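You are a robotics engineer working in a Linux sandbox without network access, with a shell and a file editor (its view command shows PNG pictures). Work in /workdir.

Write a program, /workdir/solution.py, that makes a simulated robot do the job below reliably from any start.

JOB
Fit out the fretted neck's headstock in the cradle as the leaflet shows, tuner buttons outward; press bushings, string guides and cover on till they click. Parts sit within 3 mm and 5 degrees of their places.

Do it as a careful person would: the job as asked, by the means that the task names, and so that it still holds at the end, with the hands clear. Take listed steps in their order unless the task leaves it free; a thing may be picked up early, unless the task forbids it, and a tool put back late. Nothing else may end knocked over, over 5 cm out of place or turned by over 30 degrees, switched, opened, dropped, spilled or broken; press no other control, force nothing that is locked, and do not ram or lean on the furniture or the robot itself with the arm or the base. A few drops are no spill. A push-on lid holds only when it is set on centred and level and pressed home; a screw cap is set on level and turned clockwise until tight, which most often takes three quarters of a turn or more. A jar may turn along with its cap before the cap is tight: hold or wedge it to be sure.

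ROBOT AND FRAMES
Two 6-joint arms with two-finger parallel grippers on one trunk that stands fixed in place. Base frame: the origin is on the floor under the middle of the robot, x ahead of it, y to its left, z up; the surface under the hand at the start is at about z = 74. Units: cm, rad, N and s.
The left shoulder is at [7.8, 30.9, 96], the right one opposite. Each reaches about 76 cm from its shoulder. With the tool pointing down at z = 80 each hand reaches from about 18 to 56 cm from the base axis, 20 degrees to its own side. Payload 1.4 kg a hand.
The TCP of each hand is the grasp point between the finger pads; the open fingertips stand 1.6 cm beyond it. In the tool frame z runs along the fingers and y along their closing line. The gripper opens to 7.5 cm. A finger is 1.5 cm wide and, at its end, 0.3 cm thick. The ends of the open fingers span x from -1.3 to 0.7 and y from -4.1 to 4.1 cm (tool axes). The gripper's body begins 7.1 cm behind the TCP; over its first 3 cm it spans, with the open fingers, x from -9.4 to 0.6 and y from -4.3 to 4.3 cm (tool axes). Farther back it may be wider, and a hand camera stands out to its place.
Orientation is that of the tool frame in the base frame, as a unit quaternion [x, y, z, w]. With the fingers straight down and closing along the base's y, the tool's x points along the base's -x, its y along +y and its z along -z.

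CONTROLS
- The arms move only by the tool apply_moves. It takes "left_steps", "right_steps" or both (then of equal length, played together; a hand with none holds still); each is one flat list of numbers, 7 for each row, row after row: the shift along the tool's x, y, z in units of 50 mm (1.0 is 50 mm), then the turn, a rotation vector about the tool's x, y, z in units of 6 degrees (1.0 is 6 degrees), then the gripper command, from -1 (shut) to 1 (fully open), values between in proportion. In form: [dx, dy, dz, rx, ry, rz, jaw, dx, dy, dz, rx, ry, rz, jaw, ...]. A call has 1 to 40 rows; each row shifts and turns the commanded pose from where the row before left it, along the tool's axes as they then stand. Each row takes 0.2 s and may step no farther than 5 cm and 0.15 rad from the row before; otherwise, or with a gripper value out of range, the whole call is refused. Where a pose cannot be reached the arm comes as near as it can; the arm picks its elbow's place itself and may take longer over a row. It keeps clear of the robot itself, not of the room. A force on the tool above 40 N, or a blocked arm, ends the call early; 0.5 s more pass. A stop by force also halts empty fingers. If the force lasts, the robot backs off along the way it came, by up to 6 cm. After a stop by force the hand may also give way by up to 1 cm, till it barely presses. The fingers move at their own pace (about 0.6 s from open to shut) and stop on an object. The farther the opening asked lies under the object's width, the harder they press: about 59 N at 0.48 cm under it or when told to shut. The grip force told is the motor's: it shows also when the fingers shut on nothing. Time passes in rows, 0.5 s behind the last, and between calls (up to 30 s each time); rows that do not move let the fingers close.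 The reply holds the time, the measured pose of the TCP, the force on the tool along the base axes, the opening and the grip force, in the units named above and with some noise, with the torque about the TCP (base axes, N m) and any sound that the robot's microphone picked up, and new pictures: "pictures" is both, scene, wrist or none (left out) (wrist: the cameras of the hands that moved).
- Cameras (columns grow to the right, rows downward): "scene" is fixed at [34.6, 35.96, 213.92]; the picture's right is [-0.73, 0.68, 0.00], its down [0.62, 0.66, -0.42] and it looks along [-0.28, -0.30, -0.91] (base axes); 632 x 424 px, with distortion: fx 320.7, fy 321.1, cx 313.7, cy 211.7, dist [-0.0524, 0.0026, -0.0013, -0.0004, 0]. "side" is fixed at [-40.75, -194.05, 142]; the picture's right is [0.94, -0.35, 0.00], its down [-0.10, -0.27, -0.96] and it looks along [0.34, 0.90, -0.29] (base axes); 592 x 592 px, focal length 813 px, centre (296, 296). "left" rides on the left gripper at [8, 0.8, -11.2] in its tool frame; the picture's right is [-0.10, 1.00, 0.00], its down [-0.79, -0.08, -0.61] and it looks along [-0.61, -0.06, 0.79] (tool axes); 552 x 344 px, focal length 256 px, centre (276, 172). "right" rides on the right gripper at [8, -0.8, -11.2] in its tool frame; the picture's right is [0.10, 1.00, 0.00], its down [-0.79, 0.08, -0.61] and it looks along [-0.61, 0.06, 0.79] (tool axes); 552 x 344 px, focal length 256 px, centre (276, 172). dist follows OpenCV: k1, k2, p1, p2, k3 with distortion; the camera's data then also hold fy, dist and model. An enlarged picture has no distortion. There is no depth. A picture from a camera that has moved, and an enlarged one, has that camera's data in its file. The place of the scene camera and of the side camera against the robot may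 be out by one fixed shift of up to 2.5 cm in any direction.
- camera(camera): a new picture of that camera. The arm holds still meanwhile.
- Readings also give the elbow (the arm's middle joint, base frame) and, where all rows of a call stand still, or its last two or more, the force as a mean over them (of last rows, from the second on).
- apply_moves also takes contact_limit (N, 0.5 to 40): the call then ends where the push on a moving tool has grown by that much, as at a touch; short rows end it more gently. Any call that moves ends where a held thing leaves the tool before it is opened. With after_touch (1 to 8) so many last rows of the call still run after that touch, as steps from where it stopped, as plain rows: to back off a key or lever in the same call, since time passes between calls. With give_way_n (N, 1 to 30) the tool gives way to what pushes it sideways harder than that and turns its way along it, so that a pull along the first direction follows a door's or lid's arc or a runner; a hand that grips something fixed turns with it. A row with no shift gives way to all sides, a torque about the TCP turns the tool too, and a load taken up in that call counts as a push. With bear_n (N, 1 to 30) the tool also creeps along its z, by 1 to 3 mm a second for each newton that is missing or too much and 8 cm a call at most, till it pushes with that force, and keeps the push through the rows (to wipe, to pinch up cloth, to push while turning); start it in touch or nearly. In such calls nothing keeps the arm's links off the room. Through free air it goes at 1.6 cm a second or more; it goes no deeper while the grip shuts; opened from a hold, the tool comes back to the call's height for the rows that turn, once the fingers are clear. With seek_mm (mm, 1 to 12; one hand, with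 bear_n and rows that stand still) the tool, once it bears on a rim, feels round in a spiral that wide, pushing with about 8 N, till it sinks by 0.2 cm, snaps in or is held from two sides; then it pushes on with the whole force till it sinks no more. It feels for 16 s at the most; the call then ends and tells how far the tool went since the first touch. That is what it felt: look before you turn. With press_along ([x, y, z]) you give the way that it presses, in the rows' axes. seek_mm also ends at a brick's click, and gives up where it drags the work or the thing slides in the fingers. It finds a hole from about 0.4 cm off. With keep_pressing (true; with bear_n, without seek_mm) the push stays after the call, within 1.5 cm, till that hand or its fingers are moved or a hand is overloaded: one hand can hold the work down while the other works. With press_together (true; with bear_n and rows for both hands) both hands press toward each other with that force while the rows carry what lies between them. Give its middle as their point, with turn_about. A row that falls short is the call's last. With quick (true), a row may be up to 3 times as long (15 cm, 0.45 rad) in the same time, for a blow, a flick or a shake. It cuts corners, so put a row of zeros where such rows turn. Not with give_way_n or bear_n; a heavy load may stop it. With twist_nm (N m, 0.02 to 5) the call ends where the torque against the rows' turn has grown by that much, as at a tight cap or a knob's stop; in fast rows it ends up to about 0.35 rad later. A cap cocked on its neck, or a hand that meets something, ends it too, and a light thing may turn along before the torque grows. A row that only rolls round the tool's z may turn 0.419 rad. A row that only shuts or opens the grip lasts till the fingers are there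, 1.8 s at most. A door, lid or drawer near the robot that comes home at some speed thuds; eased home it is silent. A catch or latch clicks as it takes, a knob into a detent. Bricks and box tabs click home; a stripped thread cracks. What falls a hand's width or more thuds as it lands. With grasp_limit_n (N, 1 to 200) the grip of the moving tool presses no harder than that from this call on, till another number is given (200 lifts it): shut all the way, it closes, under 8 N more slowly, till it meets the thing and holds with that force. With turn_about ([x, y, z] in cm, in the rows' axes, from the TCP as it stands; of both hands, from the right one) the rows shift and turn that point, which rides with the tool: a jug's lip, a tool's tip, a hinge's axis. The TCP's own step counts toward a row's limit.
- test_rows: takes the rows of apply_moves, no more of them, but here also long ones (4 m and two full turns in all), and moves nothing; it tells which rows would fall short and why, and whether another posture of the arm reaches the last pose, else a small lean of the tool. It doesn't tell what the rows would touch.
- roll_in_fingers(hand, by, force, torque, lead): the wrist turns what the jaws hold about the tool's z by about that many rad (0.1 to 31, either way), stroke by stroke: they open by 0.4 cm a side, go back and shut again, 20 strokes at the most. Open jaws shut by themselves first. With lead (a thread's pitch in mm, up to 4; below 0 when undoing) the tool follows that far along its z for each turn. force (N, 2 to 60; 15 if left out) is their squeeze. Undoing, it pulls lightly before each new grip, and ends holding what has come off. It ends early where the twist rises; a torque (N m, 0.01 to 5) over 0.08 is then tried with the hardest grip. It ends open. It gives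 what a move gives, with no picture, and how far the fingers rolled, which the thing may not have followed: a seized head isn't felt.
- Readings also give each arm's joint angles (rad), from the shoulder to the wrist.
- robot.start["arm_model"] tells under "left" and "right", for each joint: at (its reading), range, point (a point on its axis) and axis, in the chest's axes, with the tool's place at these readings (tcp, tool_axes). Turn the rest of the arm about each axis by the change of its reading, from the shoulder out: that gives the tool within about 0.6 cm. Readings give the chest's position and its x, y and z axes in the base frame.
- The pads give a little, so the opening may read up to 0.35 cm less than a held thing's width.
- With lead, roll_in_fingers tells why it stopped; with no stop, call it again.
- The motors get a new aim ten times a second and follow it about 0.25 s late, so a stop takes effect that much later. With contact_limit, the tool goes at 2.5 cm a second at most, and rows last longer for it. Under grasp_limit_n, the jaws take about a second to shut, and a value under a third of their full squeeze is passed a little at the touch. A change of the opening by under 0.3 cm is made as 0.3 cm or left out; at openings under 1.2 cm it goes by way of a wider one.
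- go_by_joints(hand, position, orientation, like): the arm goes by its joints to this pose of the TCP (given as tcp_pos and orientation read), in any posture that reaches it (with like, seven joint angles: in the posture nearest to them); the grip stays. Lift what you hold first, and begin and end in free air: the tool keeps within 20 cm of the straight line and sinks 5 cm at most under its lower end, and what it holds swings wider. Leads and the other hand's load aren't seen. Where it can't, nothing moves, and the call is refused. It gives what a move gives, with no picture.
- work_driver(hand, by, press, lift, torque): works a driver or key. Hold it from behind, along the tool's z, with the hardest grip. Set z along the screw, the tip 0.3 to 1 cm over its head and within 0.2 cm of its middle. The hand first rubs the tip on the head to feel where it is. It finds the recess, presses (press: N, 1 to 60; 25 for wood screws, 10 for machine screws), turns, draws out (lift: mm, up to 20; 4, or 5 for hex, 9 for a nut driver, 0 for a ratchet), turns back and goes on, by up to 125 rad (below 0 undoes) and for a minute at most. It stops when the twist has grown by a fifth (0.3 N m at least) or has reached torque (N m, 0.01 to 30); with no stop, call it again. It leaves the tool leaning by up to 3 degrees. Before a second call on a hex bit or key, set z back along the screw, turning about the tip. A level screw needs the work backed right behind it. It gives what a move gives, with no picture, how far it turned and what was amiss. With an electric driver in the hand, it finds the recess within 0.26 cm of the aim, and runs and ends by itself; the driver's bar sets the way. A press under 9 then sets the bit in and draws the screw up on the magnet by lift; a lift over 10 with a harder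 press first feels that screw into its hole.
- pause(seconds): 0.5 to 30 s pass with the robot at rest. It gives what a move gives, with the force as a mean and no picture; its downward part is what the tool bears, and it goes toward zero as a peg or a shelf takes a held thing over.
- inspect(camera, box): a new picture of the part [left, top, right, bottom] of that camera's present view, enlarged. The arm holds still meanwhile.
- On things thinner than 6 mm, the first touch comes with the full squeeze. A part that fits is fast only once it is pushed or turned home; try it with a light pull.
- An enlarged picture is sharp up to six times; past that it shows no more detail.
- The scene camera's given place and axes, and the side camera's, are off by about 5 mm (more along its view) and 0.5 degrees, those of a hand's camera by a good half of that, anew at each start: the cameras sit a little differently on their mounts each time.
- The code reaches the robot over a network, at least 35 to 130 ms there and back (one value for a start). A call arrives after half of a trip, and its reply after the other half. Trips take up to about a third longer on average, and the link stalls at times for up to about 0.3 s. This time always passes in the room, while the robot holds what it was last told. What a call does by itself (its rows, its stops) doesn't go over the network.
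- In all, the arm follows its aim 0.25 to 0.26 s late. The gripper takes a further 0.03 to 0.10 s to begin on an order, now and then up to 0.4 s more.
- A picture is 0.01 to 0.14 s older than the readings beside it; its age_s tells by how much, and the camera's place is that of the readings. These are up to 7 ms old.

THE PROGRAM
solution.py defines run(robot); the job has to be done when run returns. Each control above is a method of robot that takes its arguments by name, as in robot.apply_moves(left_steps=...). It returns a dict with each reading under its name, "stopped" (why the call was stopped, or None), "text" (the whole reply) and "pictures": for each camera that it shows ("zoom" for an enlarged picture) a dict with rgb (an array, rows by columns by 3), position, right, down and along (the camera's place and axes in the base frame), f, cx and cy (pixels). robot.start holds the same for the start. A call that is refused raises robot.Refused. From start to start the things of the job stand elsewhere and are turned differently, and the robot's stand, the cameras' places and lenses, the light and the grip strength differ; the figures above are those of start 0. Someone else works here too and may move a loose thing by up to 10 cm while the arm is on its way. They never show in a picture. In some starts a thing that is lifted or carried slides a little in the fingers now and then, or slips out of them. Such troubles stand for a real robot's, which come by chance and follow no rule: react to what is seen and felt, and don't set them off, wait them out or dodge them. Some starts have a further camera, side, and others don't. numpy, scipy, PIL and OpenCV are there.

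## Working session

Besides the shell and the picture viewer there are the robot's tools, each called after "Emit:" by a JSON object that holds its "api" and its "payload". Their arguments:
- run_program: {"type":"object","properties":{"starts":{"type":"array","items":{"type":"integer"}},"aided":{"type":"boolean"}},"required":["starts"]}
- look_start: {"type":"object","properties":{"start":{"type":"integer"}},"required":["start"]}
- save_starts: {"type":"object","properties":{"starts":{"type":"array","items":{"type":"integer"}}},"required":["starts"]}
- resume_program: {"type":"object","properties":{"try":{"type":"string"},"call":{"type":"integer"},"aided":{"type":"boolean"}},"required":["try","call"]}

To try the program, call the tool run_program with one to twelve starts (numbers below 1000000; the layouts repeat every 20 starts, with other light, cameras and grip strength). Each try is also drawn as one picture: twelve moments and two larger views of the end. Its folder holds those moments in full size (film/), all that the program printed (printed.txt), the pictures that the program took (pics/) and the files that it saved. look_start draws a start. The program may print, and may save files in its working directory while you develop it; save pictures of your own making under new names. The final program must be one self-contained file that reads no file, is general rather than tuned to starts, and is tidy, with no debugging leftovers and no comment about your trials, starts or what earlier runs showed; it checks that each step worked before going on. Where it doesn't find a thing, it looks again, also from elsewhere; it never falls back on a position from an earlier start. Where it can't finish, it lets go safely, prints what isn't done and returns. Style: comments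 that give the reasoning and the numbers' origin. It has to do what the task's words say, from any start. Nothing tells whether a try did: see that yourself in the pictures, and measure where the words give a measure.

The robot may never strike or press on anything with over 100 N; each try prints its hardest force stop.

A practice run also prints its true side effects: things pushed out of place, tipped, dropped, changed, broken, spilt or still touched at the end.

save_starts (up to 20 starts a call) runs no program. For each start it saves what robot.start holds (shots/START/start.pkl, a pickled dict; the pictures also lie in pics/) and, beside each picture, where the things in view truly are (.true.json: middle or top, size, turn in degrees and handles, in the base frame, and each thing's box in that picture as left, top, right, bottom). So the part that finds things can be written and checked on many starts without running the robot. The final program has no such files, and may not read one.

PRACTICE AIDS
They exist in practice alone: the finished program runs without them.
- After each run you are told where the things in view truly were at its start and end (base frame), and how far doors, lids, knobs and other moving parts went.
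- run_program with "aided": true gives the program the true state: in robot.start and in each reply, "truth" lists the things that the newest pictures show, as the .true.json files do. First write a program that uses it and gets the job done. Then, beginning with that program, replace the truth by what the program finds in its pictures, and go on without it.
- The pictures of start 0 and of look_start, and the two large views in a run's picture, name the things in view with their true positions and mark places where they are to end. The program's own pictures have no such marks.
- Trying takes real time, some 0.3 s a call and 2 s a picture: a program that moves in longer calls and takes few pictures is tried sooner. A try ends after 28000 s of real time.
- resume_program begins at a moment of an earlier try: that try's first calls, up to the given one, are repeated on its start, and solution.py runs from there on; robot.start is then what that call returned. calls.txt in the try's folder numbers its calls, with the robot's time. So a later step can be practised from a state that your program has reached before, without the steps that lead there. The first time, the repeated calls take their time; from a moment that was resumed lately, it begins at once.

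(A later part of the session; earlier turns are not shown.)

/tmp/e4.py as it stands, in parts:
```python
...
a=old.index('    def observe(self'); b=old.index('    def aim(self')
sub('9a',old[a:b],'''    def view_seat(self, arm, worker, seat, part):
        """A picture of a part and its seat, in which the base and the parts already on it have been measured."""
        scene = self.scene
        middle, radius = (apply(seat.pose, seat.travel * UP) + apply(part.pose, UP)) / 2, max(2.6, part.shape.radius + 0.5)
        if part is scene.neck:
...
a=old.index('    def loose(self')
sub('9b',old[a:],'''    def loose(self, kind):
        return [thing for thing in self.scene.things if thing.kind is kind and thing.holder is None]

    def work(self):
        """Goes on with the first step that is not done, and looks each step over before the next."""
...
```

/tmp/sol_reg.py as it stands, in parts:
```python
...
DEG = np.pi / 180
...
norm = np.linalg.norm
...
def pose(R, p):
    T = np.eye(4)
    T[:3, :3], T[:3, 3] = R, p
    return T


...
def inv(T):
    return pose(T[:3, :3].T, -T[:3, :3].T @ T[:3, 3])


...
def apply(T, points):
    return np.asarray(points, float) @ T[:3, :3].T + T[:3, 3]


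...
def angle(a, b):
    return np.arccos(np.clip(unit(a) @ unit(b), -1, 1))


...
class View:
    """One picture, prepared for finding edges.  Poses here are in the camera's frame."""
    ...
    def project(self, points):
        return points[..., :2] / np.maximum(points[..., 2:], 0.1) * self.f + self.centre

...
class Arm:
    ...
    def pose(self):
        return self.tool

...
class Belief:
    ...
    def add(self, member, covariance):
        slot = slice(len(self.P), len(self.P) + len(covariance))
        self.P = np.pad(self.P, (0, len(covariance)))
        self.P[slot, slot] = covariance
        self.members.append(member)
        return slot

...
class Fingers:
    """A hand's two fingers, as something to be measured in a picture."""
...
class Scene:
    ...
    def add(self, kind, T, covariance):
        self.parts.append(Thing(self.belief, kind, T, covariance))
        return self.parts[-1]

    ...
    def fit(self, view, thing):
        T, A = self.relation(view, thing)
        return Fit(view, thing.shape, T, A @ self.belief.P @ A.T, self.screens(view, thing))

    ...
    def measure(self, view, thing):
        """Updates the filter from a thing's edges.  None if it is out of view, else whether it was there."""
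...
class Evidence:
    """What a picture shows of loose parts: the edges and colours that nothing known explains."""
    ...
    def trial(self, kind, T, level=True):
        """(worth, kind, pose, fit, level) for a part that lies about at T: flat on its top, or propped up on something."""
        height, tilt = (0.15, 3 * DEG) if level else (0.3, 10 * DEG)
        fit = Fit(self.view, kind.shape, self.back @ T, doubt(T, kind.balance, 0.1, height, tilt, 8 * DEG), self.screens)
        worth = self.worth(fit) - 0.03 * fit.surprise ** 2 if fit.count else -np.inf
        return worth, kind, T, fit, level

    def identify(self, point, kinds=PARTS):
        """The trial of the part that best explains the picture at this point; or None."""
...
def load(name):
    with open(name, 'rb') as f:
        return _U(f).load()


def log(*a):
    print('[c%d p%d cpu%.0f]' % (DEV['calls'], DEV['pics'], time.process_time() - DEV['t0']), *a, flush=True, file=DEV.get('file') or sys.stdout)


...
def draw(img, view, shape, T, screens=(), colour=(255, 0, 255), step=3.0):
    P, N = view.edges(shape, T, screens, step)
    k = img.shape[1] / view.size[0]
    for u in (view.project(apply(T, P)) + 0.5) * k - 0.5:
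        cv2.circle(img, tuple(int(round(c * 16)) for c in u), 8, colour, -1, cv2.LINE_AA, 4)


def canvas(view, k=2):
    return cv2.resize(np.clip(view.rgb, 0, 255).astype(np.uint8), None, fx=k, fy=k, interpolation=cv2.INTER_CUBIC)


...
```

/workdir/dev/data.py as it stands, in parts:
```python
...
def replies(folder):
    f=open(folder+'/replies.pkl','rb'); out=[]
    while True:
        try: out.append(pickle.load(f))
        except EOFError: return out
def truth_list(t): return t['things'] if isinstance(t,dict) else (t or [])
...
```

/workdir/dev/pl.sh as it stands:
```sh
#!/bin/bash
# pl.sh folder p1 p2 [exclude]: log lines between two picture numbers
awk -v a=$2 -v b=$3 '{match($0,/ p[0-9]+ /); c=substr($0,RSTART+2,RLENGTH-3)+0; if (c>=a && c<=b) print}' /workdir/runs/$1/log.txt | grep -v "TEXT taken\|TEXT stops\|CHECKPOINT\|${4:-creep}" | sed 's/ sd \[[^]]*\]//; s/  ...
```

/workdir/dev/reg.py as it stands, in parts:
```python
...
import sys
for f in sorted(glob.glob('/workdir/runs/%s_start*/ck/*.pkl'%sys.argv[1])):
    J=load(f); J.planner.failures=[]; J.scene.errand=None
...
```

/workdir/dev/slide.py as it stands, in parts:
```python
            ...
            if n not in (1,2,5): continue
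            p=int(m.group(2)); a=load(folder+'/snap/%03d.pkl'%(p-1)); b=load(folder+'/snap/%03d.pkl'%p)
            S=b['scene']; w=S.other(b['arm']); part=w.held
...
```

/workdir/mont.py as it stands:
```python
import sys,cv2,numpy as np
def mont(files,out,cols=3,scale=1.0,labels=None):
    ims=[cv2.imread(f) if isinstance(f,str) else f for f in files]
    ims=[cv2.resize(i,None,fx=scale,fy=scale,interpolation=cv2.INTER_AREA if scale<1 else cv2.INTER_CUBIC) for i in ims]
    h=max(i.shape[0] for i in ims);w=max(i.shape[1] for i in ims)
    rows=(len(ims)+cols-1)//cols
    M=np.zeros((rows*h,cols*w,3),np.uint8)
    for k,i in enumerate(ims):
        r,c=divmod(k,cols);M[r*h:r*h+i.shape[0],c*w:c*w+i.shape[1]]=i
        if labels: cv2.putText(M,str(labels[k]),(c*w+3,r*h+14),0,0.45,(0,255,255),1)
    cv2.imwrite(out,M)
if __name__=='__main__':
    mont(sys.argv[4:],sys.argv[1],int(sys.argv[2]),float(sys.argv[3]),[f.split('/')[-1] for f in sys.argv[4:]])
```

View /workdir/v/a.png

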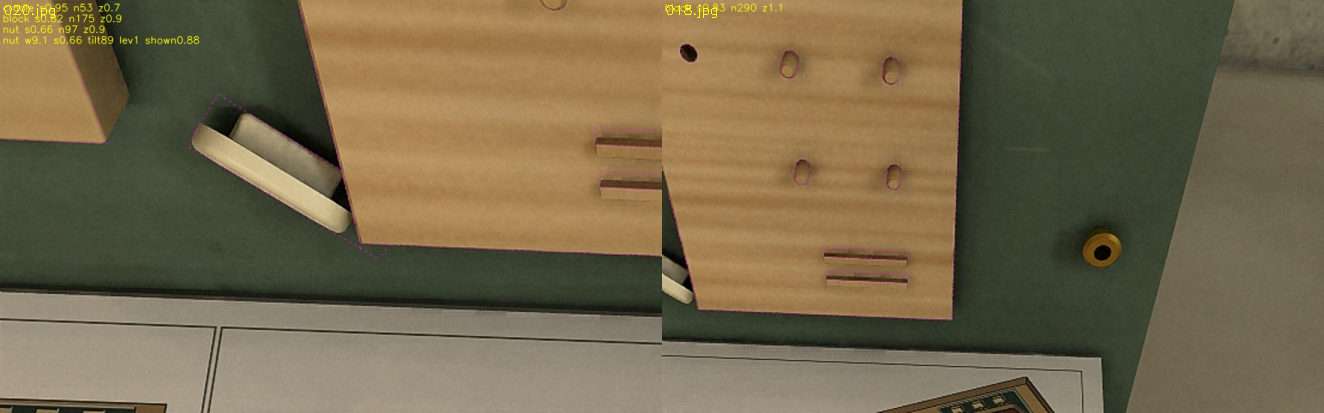

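```bash
cd /workdir/dev && grep -n "cover_shape" -A12 ../src/2_shapes.py | head -40; grep -n "TAB_\|RECESS" ../src/2_shapes.py | head; grep -n "def nut_shape" -A16 ../src/2_shapes.py; cat > /tmp/x.py <<'E'
from data import *
for s in range(20):
    seen={}
    fs=sorted(glob.glob('/workdir/runs/0[12]*_start*'))
    for f in fs:
        n=int(f.split('start')[1])
        if n%20!=s or not os.path.exists(f+'/replies.pkl'): continue
        for r in replies(f)[:130]:
            for t in truth_list(r[3].get('truth')):
                if 'cover' in t['name'] or 'nut' in t['name']:
                    seen.setdefault((t['name'],f),(t['centre'],t['yaw'],t['tilt']))
    out={}
    for (n,f),v in seen.items(): out.setdefault(n[:5],set()).add(str(v))
    print(s,out)
E
python3 - < /tmp/x.py
```

```text
235:def cover_shape():
236-    layers = []
237-    for inset, z in ((0, TAB_TOP), (0, COVER_TOP - 0.17), (0.05, COVER_TOP - 0.05), (0.17, COVER_TOP)):
238-        disc = ring(COVER_HALF_Y - inset, z, sides=32)
239-        layers += [disc[disc[:, 0] * side > -0.01] + [side * (COVER_HALF_X - COVER_HALF_Y), 0, 0] for side in (-1, 1)]
240-    return Shape([Solid(box(span(0, TAB_HALF_X), span(0, TAB_HALF_Y), (0, TAB_TOP + 0.05), 0.05), 'pale'),
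241-                  Solid(np.vstack(layers), 'pale')])
242-
243-
244-NUT_HALF_X, NUT_HALF_Y, NUT_TOP, GROOVE_STEP = 0.3, 2.15, 1.11, 0.7
245-
246-
247-def nut_shape():
168:RECESS_X, RECESS_HALF_X, RECESS_HALF_Y = -5.3, 1.16, 0.49
186:    creases += [loop(oblong(span(RECESS_X, RECESS_HALF_X), span(0, RECESS_HALF_Y), HEAD_TOP)),
232:TAB_HALF_X, TAB_HALF_Y, TAB_TOP, COVER_HALF_X, COVER_HALF_Y, COVER_TOP = 1.12, 0.39, 0.67, 1.7, 0.94, 1.2
237:    for inset, z in ((0, TAB_TOP), (0, COVER_TOP - 0.17), (0.05, COVER_TOP - 0.05), (0.17, COVER_TOP)):
240:    return Shape([Solid(box(span(0, TAB_HALF_X), span(0, TAB_HALF_Y), (0, TAB_TOP + 0.05), 0.05), 'pale'),
247:def nut_shape():
248-    xs, ys = span(0, NUT_HALF_X), span(0, NUT_HALF_Y)
249-    grooves = [line([(x, i * GROOVE_STEP + side * 0.05, NUT_TOP) for x in xs]) for i in np.arange(6) - 2.5 for side in (-1, 1)]
250-    return Shape([Solid(box(xs, ys, (0, NUT_TOP)), 'pale')], [loop(oblong(xs, ys, NUT_TOP))] + grooves)
251-
252-
253-# A finger's cross-sections from the tip back: tool z, x of the back and front edges, and y of the
254-# inner and outer faces, counted from half the opening.
255-FINGER = [(1.6, -0.4, 0.62, -0.02, 0.286), (-1.16, -2.9, 0.65, 0.07, 0.763), (-3.5, -5.05, 0.66, 0.23, 1.73),
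256-          (-4.6, -9.2, 0.66, 0.25, 2.2), (-7.1, -9.4, 0.66, 0.3, 3.2)]
257-TIP_Z, TIP_BACK, TIP_FRONT = FINGER[0][:3]
258-
259-
260-def finger_shape(side):
261-    """One finger; its creases are the edges that outline it in its own hand's camera."""
262-    cuts = np.array([oblong((back, front), (side * inner, side * outer), z) for z, back, front, inner, outer in FINGER])
263-    creases = [line(cuts[0, :3]), line(cuts[:3, 0]), line(cuts[:3, 2])]
0 {'slott': {'([27.6, 16.6, 74.6], -170.0, 0)'}, 'truss': {'([55.3, 25.2, 74.6], 61.0, 0)'}}
1 {'slott': {'([61.3, 23.8, 76.0], -144.0, 0)'}, 'truss': {'([45.7, 11.7, 74.6], 125.0, 0)'}}
2 {'slott': {'([50.5, 31.7, 74.6], -154.0, 0)'}, 'truss': {'([36.3, 6.6, 74.6], 48.0, 0)'}}
3 {'slott': {'([55.0, 14.4, 76.0], 6.0, 0)'}, 'truss': {'([60.4, 12.2, 76.0], -135.0, 0)'}}
4 {'slott': {'([37.9, 29.9, 74.6], -116.0, 0)'}, 'truss': {'([34.5, -2.9, 74.6], -145.0, 0)'}}
5 {'slott': {'([47.0, 25.2, 76.0], 86.0, 0)'}, 'truss': {'([29.7, 3.6, 74.6], 0.0, 0)'}}
6 {'slott': {'([40.1, 15.3, 76.0], -136.0, 0)'}, 'truss': {'([47.4, 16.0, 76.1], 106.0, 13)'}}
7 {'slott': {'([49.4, 7.2, 76.0], -124.0, 0)'}, 'truss': {'([42.9, 12.8, 76.1], 77.0, 11)'}}
8 {'slott': {'([46.1, 30.5, 74.6], -63.0, 0)'}}
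9 {'slott': {'([24.4, 23.0, 74.6], -29.0, 0)'}}
10 {'slott': {'([42.4, 3.2, 74.6], -174.0, 0)'}, 'truss': {'([56.6, 24.3, 76.0], 151.0, 0)'}}
11 {'slott': {'([40.6, 30.7, 74.6], -108.0, 0)'}, 'truss': {'([20.2, 13.2, 74.6], 95.0, 0)'}}
12 {'slott': {'([36.9, 28.2, 74.6], 139.0, 0)'}}
13 {'slott': {'([55.5, 35.6, 74.6], 16.0, 0)'}, 'truss': {'([56.8, 22.3, 76.0], -31.0, 0)'}}
14 {'slott': {'([40.8, 21.8, 74.6], 114.0, 0)'}, 'truss': {'([60.6, 24.3, 74.7], -128.0, 49)'}}
15 {'slott': {'([35.6, 18.2, 74.6], 60.0, 0)'}, 'truss': {'([52.1, 21.2, 76.0], -23.0, 0)'}}
16 {'slott': {'([38.0, 10.4, 74.6], -145.0, 0)'}, 'truss': {'([56.7, 21.9, 76.0], 14.0, 0)'}}
17 {'slott': {'([52.4, 20.7, 74.6], -146.0, 0)'}, 'truss': {'([59.7, 18.3, 74.6], 180.0, 0)'}}
18 {'slott': {'([38.7, 26.5, 74.6], 180.0, 0)'}}
19 {'slott': {'([64.7, 22.8, 76.0], 0.0, 0)'}, 'truss': {'([63.7, 28.5, 74.6], -31.0, 0)'}}
```

```bash
cd /workdir && for s in 100 104 106 107 108 109 110 111 112 114 116 119; do echo "== $s: rejoin $(grep -c ' rejoin' runs/024_start$s/log.txt) refused $(grep -c REFUSED runs/024_start$s/log.txt) slide $(grep -c SLIDE runs/024_start$s/log.txt) oneeyed $(grep -c ONE-EYED runs/024_start$s/log.txt) last $(tail -1 runs/024_start$s/log.txt | cut -c1-22)"; grep "SETBACK\|HALT\|STOPPED" runs/024_start$s/log.txt | sed 's/ cpu[0-9]*//' | awk '!/no cover is/ && !(/fell short/ && n++>0)' | cut -c1-130; done; python3 mont.py v/a.png 2 0.6 runs/024_start110/ov/397.jpg runs/024_start110/ov/005.jpg runs/024_start110/ov/006.jpg runs/024_start110/ov/007.jpg
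```

```text
== 100: rejoin 6 refused 0 slide 2 oneeyed 2 last [c1502 p497 cpu100] CH
[c1052 p362] SETBACK the right arm fell short
[c1201 p405] SETBACK the string guide is not where it was [49.73  10.288 74.623]
== 104: rejoin 4 refused 0 slide 1 oneeyed 1 last [c1604 p531 cpu97] TEX
[c1026 p365] STOPPED stopped in row 9 (right hand): the arm was blocked (hand on something outside); the commanded pose is now the
[c1027 p365] HALT the right arm: stopped in row 9 (right hand): the arm was blocked (hand on something outside); the commanded pos
[c1214 p412] SETBACK the fingers did not get round the string guide [40.592  4.705 74.645]
== 106: rejoin 11 refused 0 slide 0 oneeyed 1 last [c1512 p486 cpu91] TEX
[c124 p53] SETBACK the machine head is not where it was [33.327 -0.451 74.782]
[c1040 p354] STOPPED stopped in row 7 (right hand): the arm was blocked (hand on something outside); the commanded pose is now the
[c1041 p354] HALT the right arm: stopped in row 7 (right hand): the arm was blocked (hand on something outside); the commanded pos
[c1349 p438] SETBACK the cover cannot be set down as it is held
== 107: rejoin 3 refused 0 slide 0 oneeyed 0 last [c1500 p497 cpu116] CH
[c431 p172] SETBACK the fingers did not get round the neck [ 26.973 -43.989  75.425]
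[c653 p237] SETBACK the bushing is not where it was [28.744 -2.235 74.828]
== 108: rejoin 4 refused 0 slide 0 oneeyed 1 last [c1614 p517 cpu104] CH
[c412 p145] SETBACK the machine head is not where it was [36.767 23.944 74.795]
== 109: rejoin 6 refused 0 slide 0 oneeyed 0 last [c1491 p492 cpu98]    
[c596 p219] SETBACK the bushing is not where it was [47.977 23.068 76.168]
== 110: rejoin 15 refused 0 slide 1 oneeyed 0 last [c1255 p397 cpu80] SET
[c35 p11] SETBACK the cradle is not where it seemed
[c1203 p397] SETBACK the string guide is not where it was [29.475  2.932 74.591]
[c1207 p397] SETBACK the right arm fell short
== 111: rejoin 1 refused 0 slide 0 oneeyed 1 last [c1627 p539 cpu104] CH
[c376 p144] SETBACK the machine head is not where it was [20.127  5.63  74.783]
== 112: rejoin 4 refused 0 slide 0 oneeyed 0 last [c2052 p648 cpu129] CH
[c624 p205] SETBACK the neck is not in its seat [52.497 -3.021 77.117]
[c1243 p405] SETBACK the fingers did not get round the bushing [51.977  9.293 74.808]
[c1613 p515] SETBACK the cover is not where it was [57.617 17.907 76.136]
[c1635 p523] SETBACK the cover is not where it was [58.093 18.017 75.729]
[c1672 p534] SETBACK the fingers missed the cover [57.567 17.88  76.154]
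[c1692 p540] SETBACK the cover is not where it was [57.559 17.887 76.138]
[c1712 p546] SETBACK the cover is not where it was [57.546 17.889 76.12 ]
[c1733 p553] SETBACK the cover is not where it was [57.553 17.878 76.119]
[c1759 p562] SETBACK the cover is not where it was [57.691 17.917 76.112]
[c1789 p572] SETBACK no clear way for the left arm
== 114: rejoin 5 refused 0 slide 0 oneeyed 0 last [c2032 p710 cpu148] SE
[c358 p136] SETBACK the machine head is not where it was [34.086 26.212 74.784]
== 116: rejoin 4 refused 0 slide 0 oneeyed 0 last [c1409 p473 cpu92] TEX
[c963 p340] STOPPED stopped in row 8 (left hand): the arm was blocked (hand on something outside); the commanded pose is now the m
[c964 p340] HALT the left arm: stopped in row 8 (left hand): the arm was blocked (hand on something outside); the commanded pose i
== 119: rejoin 4 refused 0 slide 0 oneeyed 1 last [c1636 p535 cpu107] TE
[c648 p222] SETBACK the fingers did not get round the bushing [46.01   8.643 74.857]
[c1075 p368] STOPPED stopped in row 9 (left hand): the arm was blocked (hand on something outside); the commanded pose is now the 
[c1076 p368] HALT the left arm: stopped in row 9 (left hand): the arm was blocked (hand on something outside); the commanded pose 
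[c1114 p377] SETBACK the string guide is not where it was [ 36.955 -16.481  74.582]
[c1135 p384] SETBACK the string guide is not where it was [40.912  7.145 74.609]
```

View /workdir/v/a.png

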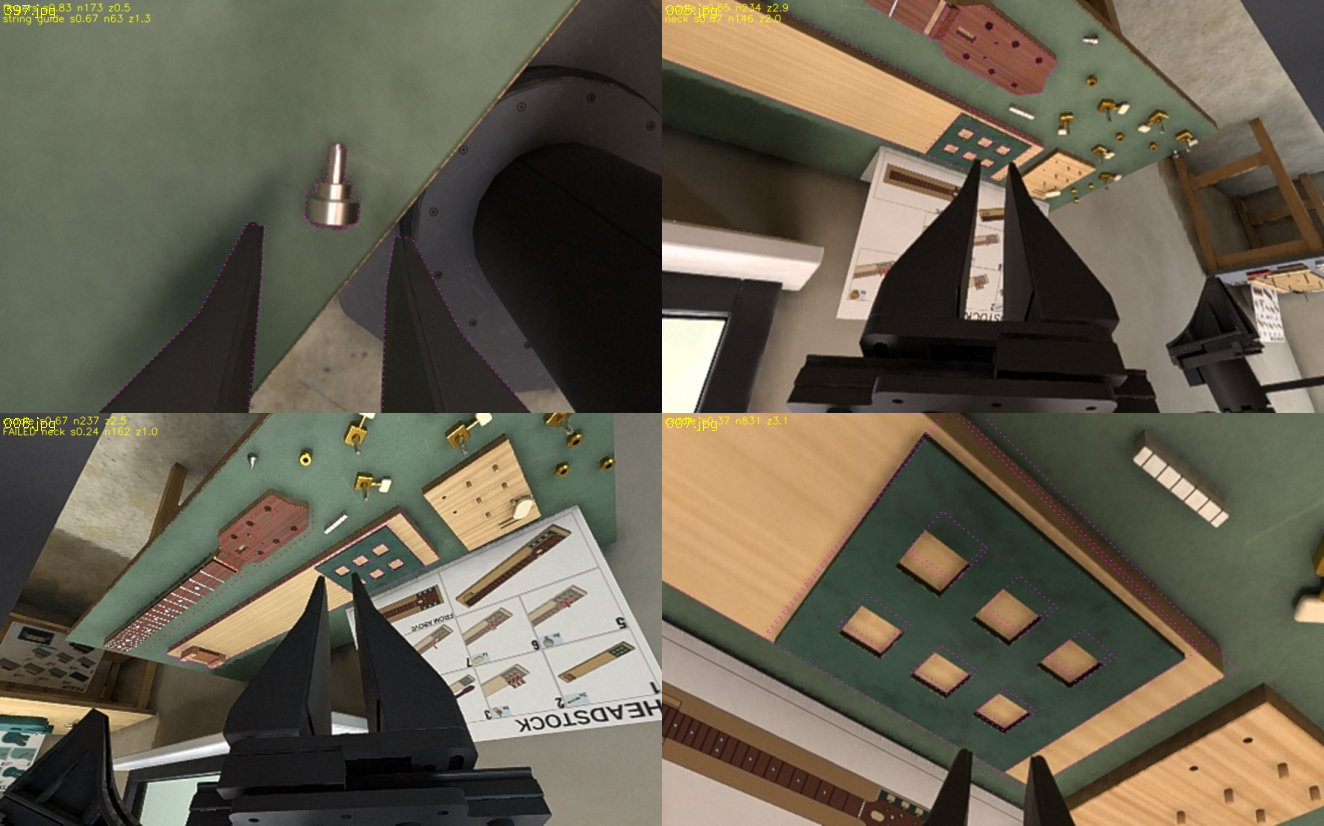

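```bash
cd /workdir/dev && cat > nw.py <<'E'
"""the 'not where it was' cases: what the close check saw"""
from data import *
import re
from mont import mont
ims=[]
for folder in sorted(glob.glob('/workdir/runs/%s_start*'%sys.argv[1])):
    for l in open(folder+'/log.txt'):
        m=re.match(r'\[c\d+ p(\d+) .*SETBACK the (.*) is not where it was \[(.*)\]',l)
        if not m: continue
        n=int(m[1]); d=load(folder+'/snap/%03d.pkl'%n); S=d['scene']; v=View(d['picture']); v.arm=d['arm']
        p=np.array(m[3].split(),float)
        if m[2]=='neck': continue
        part=min(S.parts,key=lambda t:norm(t.place-p))
        for th in [Fingers(v.arm)]+S.things:
            if th is not part and norm(apply(th.pose, th.shape.middle) - p) < th.shape.radius + 6: S.measure(v,th)
        f=S.fit(v,part); there=S.measure(v,part)
        e=Evidence(S,v,part); o=e.identify(p); mine=e.trial(part.kind,part.pose)
        tr=[t for t in truth_list(d['truth']) if norm(np.array(t['centre'])-p)<3]
        print(folder[-3:],n,m[2],p.round(1),'there',there,'s%.2f z%.1f'%(f.support,f.surprise),'mine %.1f'%mine[0],'other',o and '%s w%.1f s%.2f lev%d d%.2f ang%.0f'%(o[1].name,o[0],o[3].support,o[4],norm(apply(v.arm.camera@o[3].T,o[1].balance)-part.place),angle((v.arm.camera@o[3].T)[:3,2],part.pose[:3,2])/DEG),[(t['name'][-6:],t['centre'],t['tilt']) for t in tr])
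        img=canvas(v,3); draw(img,v,part.shape,inv(v.arm.camera)@part.pose,(),(255,0,255),3)
        if o: draw(img,v,o[1].shape,o[3].T,(),(0,255,255),3)
        c=(v.project(apply(inv(v.arm.camera),p))*3).astype(int); r=int(2.4*3*v.f/norm(p-v.arm.camera[:3,3]))
        img=cv2.copyMakeBorder(img,r,r,r,r,0)[c[1]:c[1]+2*r,c[0]:c[0]+2*r]
        img=cv2.resize(img,(330,330),interpolation=cv2.INTER_AREA)[...,::-1].copy(); cv2.putText(img,'%s p%d'%(folder[-3:],n),(3,14),0,0.5,(0,255,255),1); ims.append(img)
mont(ims,'/workdir/v/a.png',4)
E
python3 nw.py 024
```

```text
100 405 string guide [49.7 10.3 74.6] there False s0.20 z1.6 mine -0.5 other string guide w0.6 s0.44 lev1 d0.60 ang8 [(' guide', [50.4, 10.1, 74.6], 90)]
106 53 machine head [33.3 -0.5 74.8] there False s0.05 z0.4 mine -15.5 other None []
107 237 bushing [28.7 -2.2 74.8] there False s0.02 z0.1 mine -5.6 other None []
108 145 machine head [36.8 23.9 74.8] there False s0.02 z0.2 mine -14.7 other None []
109 219 bushing [48.  23.1 76.2] there False s0.02 z0.1 mine -6.6 other None []
110 397 string guide [29.5  2.9 74.6] there True s0.65 z1.9 mine 3.7 other nut w7.4 s0.66 lev1 d2.02 ang123 [(' guide', [28.7, 2.1, 74.6], 90)]
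111 144 machine head [20.1  5.6 74.8] there None s0.00 z0.0 mine -inf other None [('e head', [21.8, 5.1, 75.9], 0)]
112 515 cover [57.6 17.9 76.1] there False s0.42 z6.3 mine 11.2 other cover w14.4 s0.77 lev1 d0.07 ang77 []
112 523 cover [58.1 18.  75.7] there False s0.18 z0.4 mine 0.8 other cover w4.9 s0.36 lev1 d0.48 ang177 []
112 540 cover [57.6 17.9 76.1] there False s0.26 z0.8 mine 4.3 other cover w6.8 s0.42 lev1 d0.34 ang87 []
112 546 cover [57.5 17.9 76.1] there False s0.29 z1.8 mine 4.4 other cover w6.7 s0.49 lev1 d0.32 ang92 []
112 553 cover [57.6 17.9 76.1] there False s0.33 z2.5 mine 12.1 other cover w15.0 s0.77 lev1 d0.17 ang89 []
112 562 cover [57.7 17.9 76.1] there False s0.27 z5.0 mine 2.2 other cover w3.8 s0.40 lev0 d0.68 ang97 []
114 136 machine head [34.1 26.2 74.8] there False s0.05 z0.4 mine -15.9 other None []
119 377 string guide [ 37.  -16.5  74.6] there True s0.36 z2.1 mine 1.0 other string guide w2.8 s0.54 lev1 d0.18 ang19 [(' guide', [38.4, -15.7, 74.6], 90)]
119 384 string guide [40.9  7.1 74.6] there False s0.05 z0.6 mine -3.3 other None []
```

View /workdir/v/a.png

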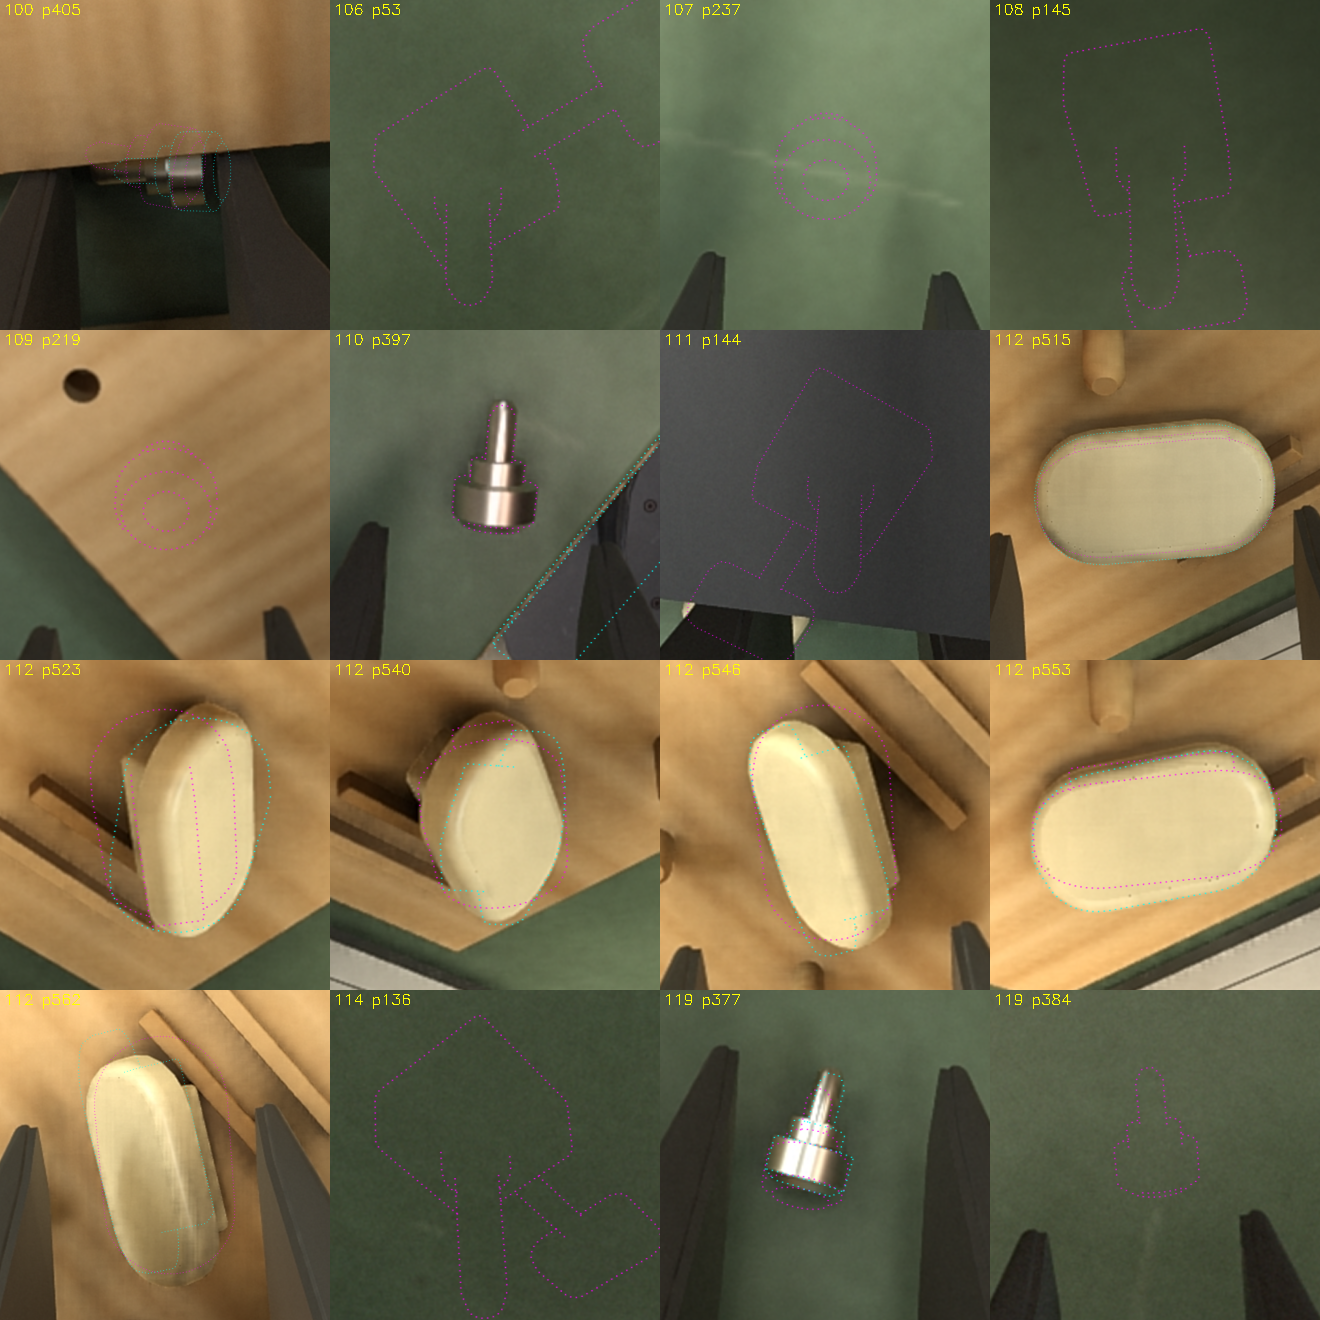

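```bash
cd /workdir/dev && ./pl.sh 024_start104 406 412 XXX; echo; ./pl.sh 024_start107 164 172 XXX; echo; ./pl.sh 024_start112 399 405 XXX; echo;  ./pl.sh 024_start119 216 222 XXX
```

```text
1166 p406 held [0.39 -0. 1.39] tilt 69.0
1170 p406 move left [40.39 4.26 76.43] lean16 miss [-0. -0.02 -0.01] in 4
1174 p406 push 0.5 0 [0.1 13.1 4. -17. 0. 0.1] got [2.6 9. 1.9 -14.9 0.8 -0.5] tcp [0.037 -0.141 -0.373] in 4
1174 p406 let go
1175 p406 grip left 2.54 -> 2.54
1176 p406 move left [40.45 4.09 78.47] lean16 miss [0.04 -0.08 0.08] in 1
1176 p406 PLAN G [40.5 4.1 74.6] right cost 3.8 hold 0 yaw -200 pitch -35 open 2.2 seat [-1.9 -1.2 0.6]
1177 p406 grip right 2.20 -> 2.17
1183 p407 confirm [40.57 4.71 74.62] in tool [-2.4 -0.47 4.72] TRUTH G [40.3, 4.4, 74.5] yaw 38.0 tilt 69
1186 p407 move right [40. 5.05 77.23] lean35 miss [-0.01 0.11 0.07] in 3
1187 p408 confirm [40.62 4.71 74.62] in tool [-0.64 0.06 2.6 ] TRUTH G [40.3, 4.4, 74.5] yaw 38.0 tilt 69
1188 p408 move right [40.07 5.07 75.83] lean35 miss [-0.1 0.09 0.01] in 1
1189 p409 confirm [40.63 4.7 74.63] in tool [0.17 0.01 1.44] TRUTH G [40.3, 4.4, 74.5] yaw 38.0 tilt 69
1195 p409 creep [0. 4.5 0. -2.1 24.4 -1.2] got [13.5 10. 11.5 -20.5 54.3 -1.5] tcp [0.06 -0.002 0.042] in 6 left [0. 3.9 0. 0. 15.8 -0.4]
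1196 p410 confirm [40.61 4.71 74.64] in tool [0.12 0.02 1.37] TRUTH G [40.3, 4.4, 74.5] yaw 38.0 tilt 69
1204 p410 creep [0. 2. 0. 0.7 18.6 -0.4] got [7.3 -0.2 6.8 -10.8 44.7 -1.2] tcp [0.169 0.06 0.49 ] in 8 left [0. 8.8 0. 0.1 3.8 -0.1]
1205 p411 confirm [40.6 4.7 74.64] in tool [-0.23 0.19 1.66] TRUTH G [40.3, 4.4, 74.5] yaw 38.0 tilt 69
1213 p411 creep [0. 9.4 0. 0.4 10.9 -0.2] got [11.1 0.6 6.1 -10.7 50.7 -1.3] tcp [0.056 0.18 0.562] in 8 left [0. 22.1 0. -2.6 9. -0.9]
1214 p412 confirm [40.59 4.7 74.65] in tool [-0.61 0.38 2. ] TRUTH G [40.3, 4.4, 74.5] yaw 38.0 tilt 69
1214 p412 SETBACK the fingers did not get round the G [40.592 4.705 74.645]
1214 p412 RECOVER [40.592 4.705 74.645]
1217 p412 move right [39.95 5.47 79.56] lean43 miss [-0.04 -0.1 -0.07] in 1

410 p164 sound MH [-3.8 -2.4] 0.69 xy [0.034 0.008] h -0.000 tilt 0.4 turn 0.4 TRUTH MH [46.4, -12.0, 77.9] yaw -90.0 tilt 0
410 p164 CHECK MH done
410 p164 REVIEW MH
416 p166 sound MH [-3.8 -2.4] 0.80 xy [0.041 -0.006] h 0.027 tilt 0.3 turn 0.2 TRUTH MH [46.4, -12.0, 77.9] yaw -90.0 tilt 0
416 p166 sound MH [0. -2.4] 0.80 xy [0.031 0.06 ] h 0.039 tilt 0.2 turn 0.6 TRUTH MH [46.4, -8.1, 77.9] yaw -89.0 tilt 0
416 p166 sound MH [3.8 -2.4] 0.78 xy [0.036 0.046] h 0.093 tilt 0.5 turn 0.3 TRUTH MH [46.5, -4.3, 77.9] yaw -90.0 tilt 0
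416 p166 sound MH [-3.8 2.4] 0.80 xy [0.048 -0.063] h 0.037 tilt 0.2 turn 0.3 TRUTH MH [39.3, -12.1, 77.9] yaw 90.0 tilt 0
416 p166 sound MH [0. 2.4] 0.78 xy [-0.03 0.052] h 0.025 tilt 0.5 turn 0.3 TRUTH MH [39.2, -8.1, 77.9] yaw 90.0 tilt 0
416 p166 sound MH [3.8 2.4] 0.80 xy [-0.059 -0.038] h 0.020 tilt 0.6 turn 0.2 TRUTH MH [39.1, -4.5, 77.9] yaw 90.0 tilt 0
416 p166 seats DDDDDD-----------
416 p166 PLAN neck [27.2 -44.1 75.4] right cost 6.2 hold 0 yaw 267 pitch 5 open 5.8 seat [0. 0. 3.1]
417 p166 grip right 5.80 -> 5.76
422 p168 confirm [26.99 -44. 75.42] in tool [-0.07 -0.08 6.26] TRUTH fretted neck [27.8, -42.4, 75.3] yaw -94.0 tilt 0
426 p168 move right [26.11 -44.04 79.22] lean16 miss [0.13 -0.19 0.07] in 4
428 p170 confirm [26.99 -44. 75.42] in tool [0.3 -0.12 3.93] TRUTH fretted neck [27.8, -42.4, 75.3] yaw -94.0 tilt 0
429 p170 move right [26.81 -44.08 76.66] lean16 miss [-0.27 0.58 -0.12] in 1
431 p172 confirm [26.97 -43.99 75.43] in tool [-0.64 0.31 1.3 ] TRUTH fretted neck [27.8, -42.4, 75.2] yaw -94.0 tilt 0
431 p172 SETBACK the fingers did not get round the neck [26.973 -43.989 75.425]
431 p172 RECOVER [26.973 -43.989 75.425]
434 p172 move right [26.6 -43.45 79.57] lean16 miss [0.2 -0.18 0.46] in 1

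1216 p399 sound bushing [0. -2.4] 0.75 xy [0.006 -0.012] h 0.007 tilt 0.8 TRUTH B [55.3, -3.2, 78.3] yaw -168.0 tilt 0
1216 p399 CHECK bushing done
1216 p399 PLAN bushing [52. 9.2 74.8] right cost 3.7 hold 0 yaw 60 pitch 35 open 2.0 seat [-3.8 -2.4 0.6]
1217 p399 grip right 2.00 -> 2.02
1222 p400 failed neck right s0.80 n106 z6.6
1222 p400 confirm [51.95 9.26 74.82] in tool [2.88 0.49 4.83] TRUTH B [52.3, 9.1, 74.6] yaw 64.0 tilt 0
1224 p400 move right [51.75 8.91 77.3 ] lean35 miss [0.09 0.01 -0.07] in 2
1225 p401 confirm [51.93 9.26 74.83] in tool [1.2 0.09 2.15] TRUTH B [52.3, 9.1, 74.6] yaw 64.0 tilt 0
1226 p401 move right [51.73 8.92 76.19] lean35 miss [0.1 0.11 0.18] in 1
1227 p402 confirm [51.95 9.27 74.82] in tool [0.77 0.05 1.44] TRUTH B [52.3, 9.1, 74.6] yaw 64.0 tilt 0
1233 p402 creep [0. 3.2 0. 6.1 1.8 -0. ] got [-1.5 12.5 -17.7 12.9 1. -0.5] tcp [0.095 -0.121 -0.272] in 6 left [0. -1.7 0. 9.4 -6.4 2.3]
1234 p403 confirm [51.96 9.28 74.82] in tool [0.64 0.15 1.26] TRUTH B [52.3, 9.1, 74.6] yaw 64.0 tilt 0
1237 p403 creep [0. -1.1 0. 10.8 -3.3 1.6] got [0.8 12.5 -14.1 23.6 -4.3 -0.9] tcp [-0.37 -0.134 -0.469] in 3 left [0. -7.8 0. 0.3 3.7 -0.9]
1238 p404 confirm [51.97 9.29 74.81] in tool [0.11 -0.06 1.06] TRUTH B [52.3, 9.1, 74.6] yaw 64.0 tilt 0
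1242 p404 creep [0. -7.6 0. 1. 0.9 -0.1] got [-1.4 4.7 -12.4 15.3 -3.4 0.6] tcp [-0.032 -0.073 0.005] in 4 left [0. -6.8 0. -3.1 -1. 0. ]
1243 p405 confirm [51.98 9.29 74.81] in tool [0.09 -0.12 1.09] TRUTH B [52.3, 9.1, 74.6] yaw 64.0 tilt 0
1243 p405 SETBACK the fingers did not get round the bushing [51.977 9.293 74.808]
1243 p405 RECOVER [51.977 9.293 74.808]
1246 p405 move right [51.64 8.94 78.83] lean34 miss [0.14 0.07 0. ] in 1

614 p216 sound bushing [3.8 2.4] 0.72 xy [0.033 0.001] h 0.025 tilt 1.0 TRUTH B [55.5, 5.6, 78.3] yaw 133.0 tilt 0
614 p216 CHECK bushing done
614 p216 PLAN bushing [46. 8.6 74.8] right cost 1.0 hold 0 yaw 45 pitch 30 open 2.5 seat [-3.8 2.4 0.6]
615 p216 grip right 2.50 -> 2.52
620 p217 confirm [45.99 8.66 74.82] in tool [2.22 0.11 4.92] TRUTH B [46.5, 9.8, 74.6] yaw 47.0 tilt 0
622 p217 move right [45.76 8.42 77.33] lean30 miss [0.06 -0.02 0.02] in 2
623 p218 confirm [46. 8.64 74.85] in tool [0.75 0.03 2.35] TRUTH B [46.5, 9.8, 74.6] yaw 47.0 tilt 0
624 p218 move right [45.76 8.4 76.25] lean30 miss [0.41 0.28 0.4 ] in 1
625 p219 confirm [46. 8.63 74.86] in tool [0.8 0.04 1.47] TRUTH B [46.5, 9.8, 74.6] yaw 47.0 tilt 0
631 p219 creep [0. 3.8 0. 8.7 -1.7 0.5] got [-1.2 8. -10.6 18.5 -5.5 -0.7] tcp [-0.188 -0.139 -0.256] in 6 left [0. 0.2 0. 1.3 0.2 -0. ]
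632 p220 confirm [46. 8.62 74.87] in tool [0.16 -0.07 1.33] TRUTH B [46.5, 9.8, 74.6] yaw 47.0 tilt 0
640 p220 creep [0. -2.2 0. -6.1 3.4 -0.9] got [-0.3 4.9 -8.4 2.1 1.9 -0.1] tcp [0.163 0.048 -0.031] in 8 left [0. -4. 0. 1.7 -0.8 0.2]
641 p221 confirm [46.01 8.64 74.86] in tool [-0.08 -0.02 1.23] TRUTH B [46.5, 9.8, 74.6] yaw 47.0 tilt 0
647 p221 creep [0. -5.4 0. -9.6 0.6 -0.2] got [3. -2. -8.8 1.2 7.6 1. ] tcp [0.215 0.23 0.372] in 6 left [0. 0.4 0. -1.3 1.1 -0.3]
648 p222 confirm [46.01 8.64 74.86] in tool [0.08 0.1 1.35] TRUTH B [46.5, 9.8, 74.6] yaw 47.0 tilt 0
648 p222 SETBACK the fingers did not get round the bushing [46.01 8.643 74.857]
648 p222 RECOVER [46.01 8.643 74.857]
651 p222 move right [45.85 8.29 79.21] lean30 miss [-0.02 -0.01 -0.27] in 1
```

```bash
cd /workdir/dev && ./pl.sh 024_start112 165 222 | cut -c1-140
```

```text
451 p165 observe xy [-0.471 -0.223] h 3.950 tilt 1.1 turn 0.1 TRUTH fretted neck [52.4, -27.8, 82.3] yaw -90.0 tilt 1
453 p165 rejoin right centre [0. -2. -2. -14. -2. -0.] lag [1. -24. -19. -32. -11. 8.]
456 p165 move right [52.45 -29.55 82.57] lean16 miss [-0.29 0.01 -0.06] in 5
458 p167 observe xy [-0.4 0.105] h 2.881 tilt 0.7 turn 0.2 TRUTH fretted neck [52.4, -27.5, 81.0] yaw -90.0 tilt 1
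468 p169 observe xy [-0.476 0.114] h 2.886 tilt 0.8 TRUTH fretted neck [52.4, -27.5, 81.0] yaw -90.0 tilt 1
478 p171 observe xy [-0.504 0.095] h 2.869 tilt 0.9 TRUTH fretted neck [52.4, -27.5, 81.0] yaw -90.0 tilt 1
488 p173 observe xy [-0.494 0.102] h 2.884 tilt 0.7 TRUTH fretted neck [52.4, -27.5, 81.0] yaw -90.0 tilt 1
498 p175 observe xy [-0.485 0.089] h 2.873 tilt 0.7 TRUTH fretted neck [52.4, -27.5, 81.0] yaw -90.0 tilt 1
511 p175 push 2.0 0 [0. 14.7 0. -0. 0. 0. ] got [0.2 15.5 1. 0.6 -3.9 10.7] tcp [-0.218 0.09 -0.696] in 5
513 p177 observe xy [-0.544 0.175] h 2.894 tilt 2.2 turn 0.4 TRUTH fretted neck [52.2, -27.4, 80.4] yaw -90.0 tilt 3
519 p177 push 2.0 0.008 [0. 3.9 0. -0. 0. -0. ] got [-0.2 0.4 -1.4 -1.1 -0.5 0.5] tcp [0.061 0.035 0.018] in 6
521 p179 observe xy [-0.519 0.219] h 2.932 tilt 2.2 turn 0.4 TRUTH fretted neck [52.3, -27.4, 80.4] yaw -90.0 tilt 3
527 p179 push 2.0 0.016 [0. 3.3 0. -0. 0. -0. ] got [0.2 1.1 -1.8 -0.6 -0.1 0.3] tcp [0.056 0.016 -0.004] in 6
529 p181 observe xy [-0.484 0.227] h 2.927 tilt 2.1 turn 0.3 TRUTH fretted neck [52.3, -27.4, 80.4] yaw -90.0 tilt 2
530 p181 move right [51.9 -29.34 82.46] lean15 miss [-0.43 0.05 -0.59] in 1
534 p181 move right [52.47 -29.51 82.53] lean16 miss [-0.32 0.16 -0.37] in 4
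536 p183 observe xy [-0.41 0.249] h 2.875 tilt 1.1 TRUTH fretted neck [52.5, -27.4, 80.7] yaw -90.0 tilt 2
546 p185 observe xy [-0.28 0.003] h 2.753 tilt 0.6 TRUTH fretted neck [52.6, -27.6, 80.8] yaw -90.0 tilt 1
556 p187 observe xy [-0.336 0.061] h 2.815 tilt 0.6 turn 0.2 TRUTH fretted neck [52.6, -27.6, 80.8] yaw -90.0 tilt 1
566 p189 observe xy [-0.281 -0.013] h 2.644 tilt 0.5 TRUTH fretted neck [52.6, -27.6, 80.8] yaw -90.0 tilt 1
576 p191 observe xy [-0.207 0.033] h 2.685 tilt 0.3 turn 0.1 TRUTH fretted neck [52.7, -27.6, 80.8] yaw -90.0 tilt 1
586 p191 push 2.0 0 [0. 6.8 0. -0. -0. -0. ] got [0.6 6.1 -0.3 4.1 1.5 1.4] tcp [-0.167 0.01 -0.292] in 2
588 p193 observe xy [-0.312 0.002] h 2.252 tilt 0.9 turn 0.2 TRUTH fretted neck [52.5, -27.6, 80.4] yaw -90.0 tilt 1
590 p193 push 4.0 0.0 [-1.3 19.8 14.2 -50.9 -4.3 -4.6] got [-2.4 19.3 21.4 -42.3 -1. -1.6] tcp [-0.058 -0.07 -1.206] in 2
592 p195 observe xy [-0.363 -0.007] h 1.060 tilt 0.9 turn 0.2 TRUTH fretted neck [52.5, -27.6, 79.3] yaw -90.0 tilt 1
595 p195 push 4.0 0.0 [-1. 23.1 8.8 -47.9 -4.3 -3.9] got [1.9 18.6 14.5 -47.9 -12.8 -4.8] tcp [0.274 0.273 -0.911] in 3
597 p197 observe xy [-0.241 0.236] h 0.253 tilt 0.1 turn 0.2 TRUTH fretted neck [52.7, -27.4, 78.4] yaw -90.0 tilt 0
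602 p197 push 4.0 0.0 [-4.5 10.2 -2.9 -9.4 0.9 -1.9] got [-1.6 1.7 -2. 0.2 1.3 -0.5] tcp [0.033 -0.075 -0.034] in 5
604 p199 observe xy [-0.157 0.179] h 0.184 tilt 0.0 turn 0.1 TRUTH fretted neck [52.8, -27.4, 78.4] yaw -90.0 tilt 0
610 p199 push 4.0 0.008 [-4.1 8.8 -1.5 -7.9 -0.9 -1.6] got [-0.1 3.6 -8.4 6.9 0.1 0.2] tcp [0.08 -0.008 0.017] in 6
612 p201 observe xy [-0.094 0.156] h 0.191 tilt 0.1 turn 0.2 TRUTH fretted neck [52.9, -27.5, 78.4] yaw -90.0 tilt 0
618 p201 push 4.0 0.016 [-3.9 5.4 6.1 -13.6 -1.3 -0.5] got [-1.5 -0.5 2.9 -5.8 -2.6 0.3] tcp [0.031 -0.017 -0.027] in 6
620 p203 observe xy [-0.068 0.146] h 0.165 tilt 0.1 turn 0.2 TRUTH fretted neck [52.9, -27.5, 78.4] yaw -90.0 tilt 0
620 p203 let go
621 p203 grip right 6.32 -> 6.34
622 p203 move right [51.42 -29.35 83.69] lean17 miss [-0.48 0.12 -0.68] in 1
624 p205 sound neck [0. 0.] 0.82 xy [-0.085 0.161] h 0.171 tilt 0.4 turn 0.1 TRUTH fretted neck [52.9, -27.5, 78.4] yaw -90.0 tilt 0
624 p205 SETBACK the neck is not in its seat [52.497 -3.021 77.117]
624 p205 RECOVER [52.497 -3.021 77.117]
629 p206 follow_up neck [52.46 -2.93 77.22]
632 p207 follow_up block [53.86 16.15 74. ]
632 p207 REVIEW neck
632 p207 seats DDDDDD-----------
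635 p208 PLAN neck [52.5 -29.2 78.7] right cost 6.4 hold 0 yaw -270 pitch 5 open 5.8 seat [0. 0. 3.1]
636 p208 grip right 5.80 -> 5.83
642 p210 confirm [52.6 -29.3 78.65] in tool [0.7 -0.02 6.55] TRUTH fretted neck [52.9, -27.5, 78.4] yaw -90.0 tilt 0
645 p210 move right [51.71 -29.2 82.52] lean16 miss [0.09 0.1 0.03] in 3
647 p212 confirm [52.61 -29.31 78.64] in tool [0.57 0.45 4.03] TRUTH fretted neck [52.9, -27.5, 78.4] yaw -90.0 tilt 0
648 p212 move right [52.43 -29.21 79.88] lean16 miss [-0.11 0.18 -0.19] in 1
650 p214 confirm [52.61 -29.31 78.63] in tool [0.39 0.19 1.15] TRUTH fretted neck [52.9, -27.5, 78.4] yaw -90.0 tilt 0
660 p216 confirm [52.61 -29.31 78.63] in tool [0.17 0.42 1.31] TRUTH fretted neck [52.9, -27.5, 78.4] yaw -90.0 tilt 0
665 p218 confirm [52.61 -29.31 78.63] in tool [0.21 0.33 1.32] TRUTH fretted neck [52.9, -27.5, 78.4] yaw -90.0 tilt 0
666 p218 grip right 0.00 -> 4.81
667 p218 move right [52.26 -29.22 81.35] lean15 miss [-0.32 -0.04 -0.7 ] in 1
668 p219 held [0.09 -0.01 0.73] tilt 1.3
668 p219 INSERT neck [0. 0. 3.1]
670 p219 rejoin right centre [-1. -8. -1. -9. 6. -1.] lag [-4. -45. -12. -39. 20. -10.]
674 p219 move right [52.31 -29.33 83.74] lean16 miss [-0.09 0.07 -0.13] in 3
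674 p219 watch from [35.3 10.1 100.7] worker eye [50.4 -38.1 94. ] [52.21 -29.26 83.61] lean15
676 p221 observe xy [-0.166 0.068] h 3.806 tilt 0.2 turn 0.3 TRUTH fretted neck [52.8, -27.5, 82.1] yaw -90.0 tilt 1
679 p221 move right [52.31 -29.27 82.8 ] lean16 miss [-0.13 0.06 -0.01] in 3
```

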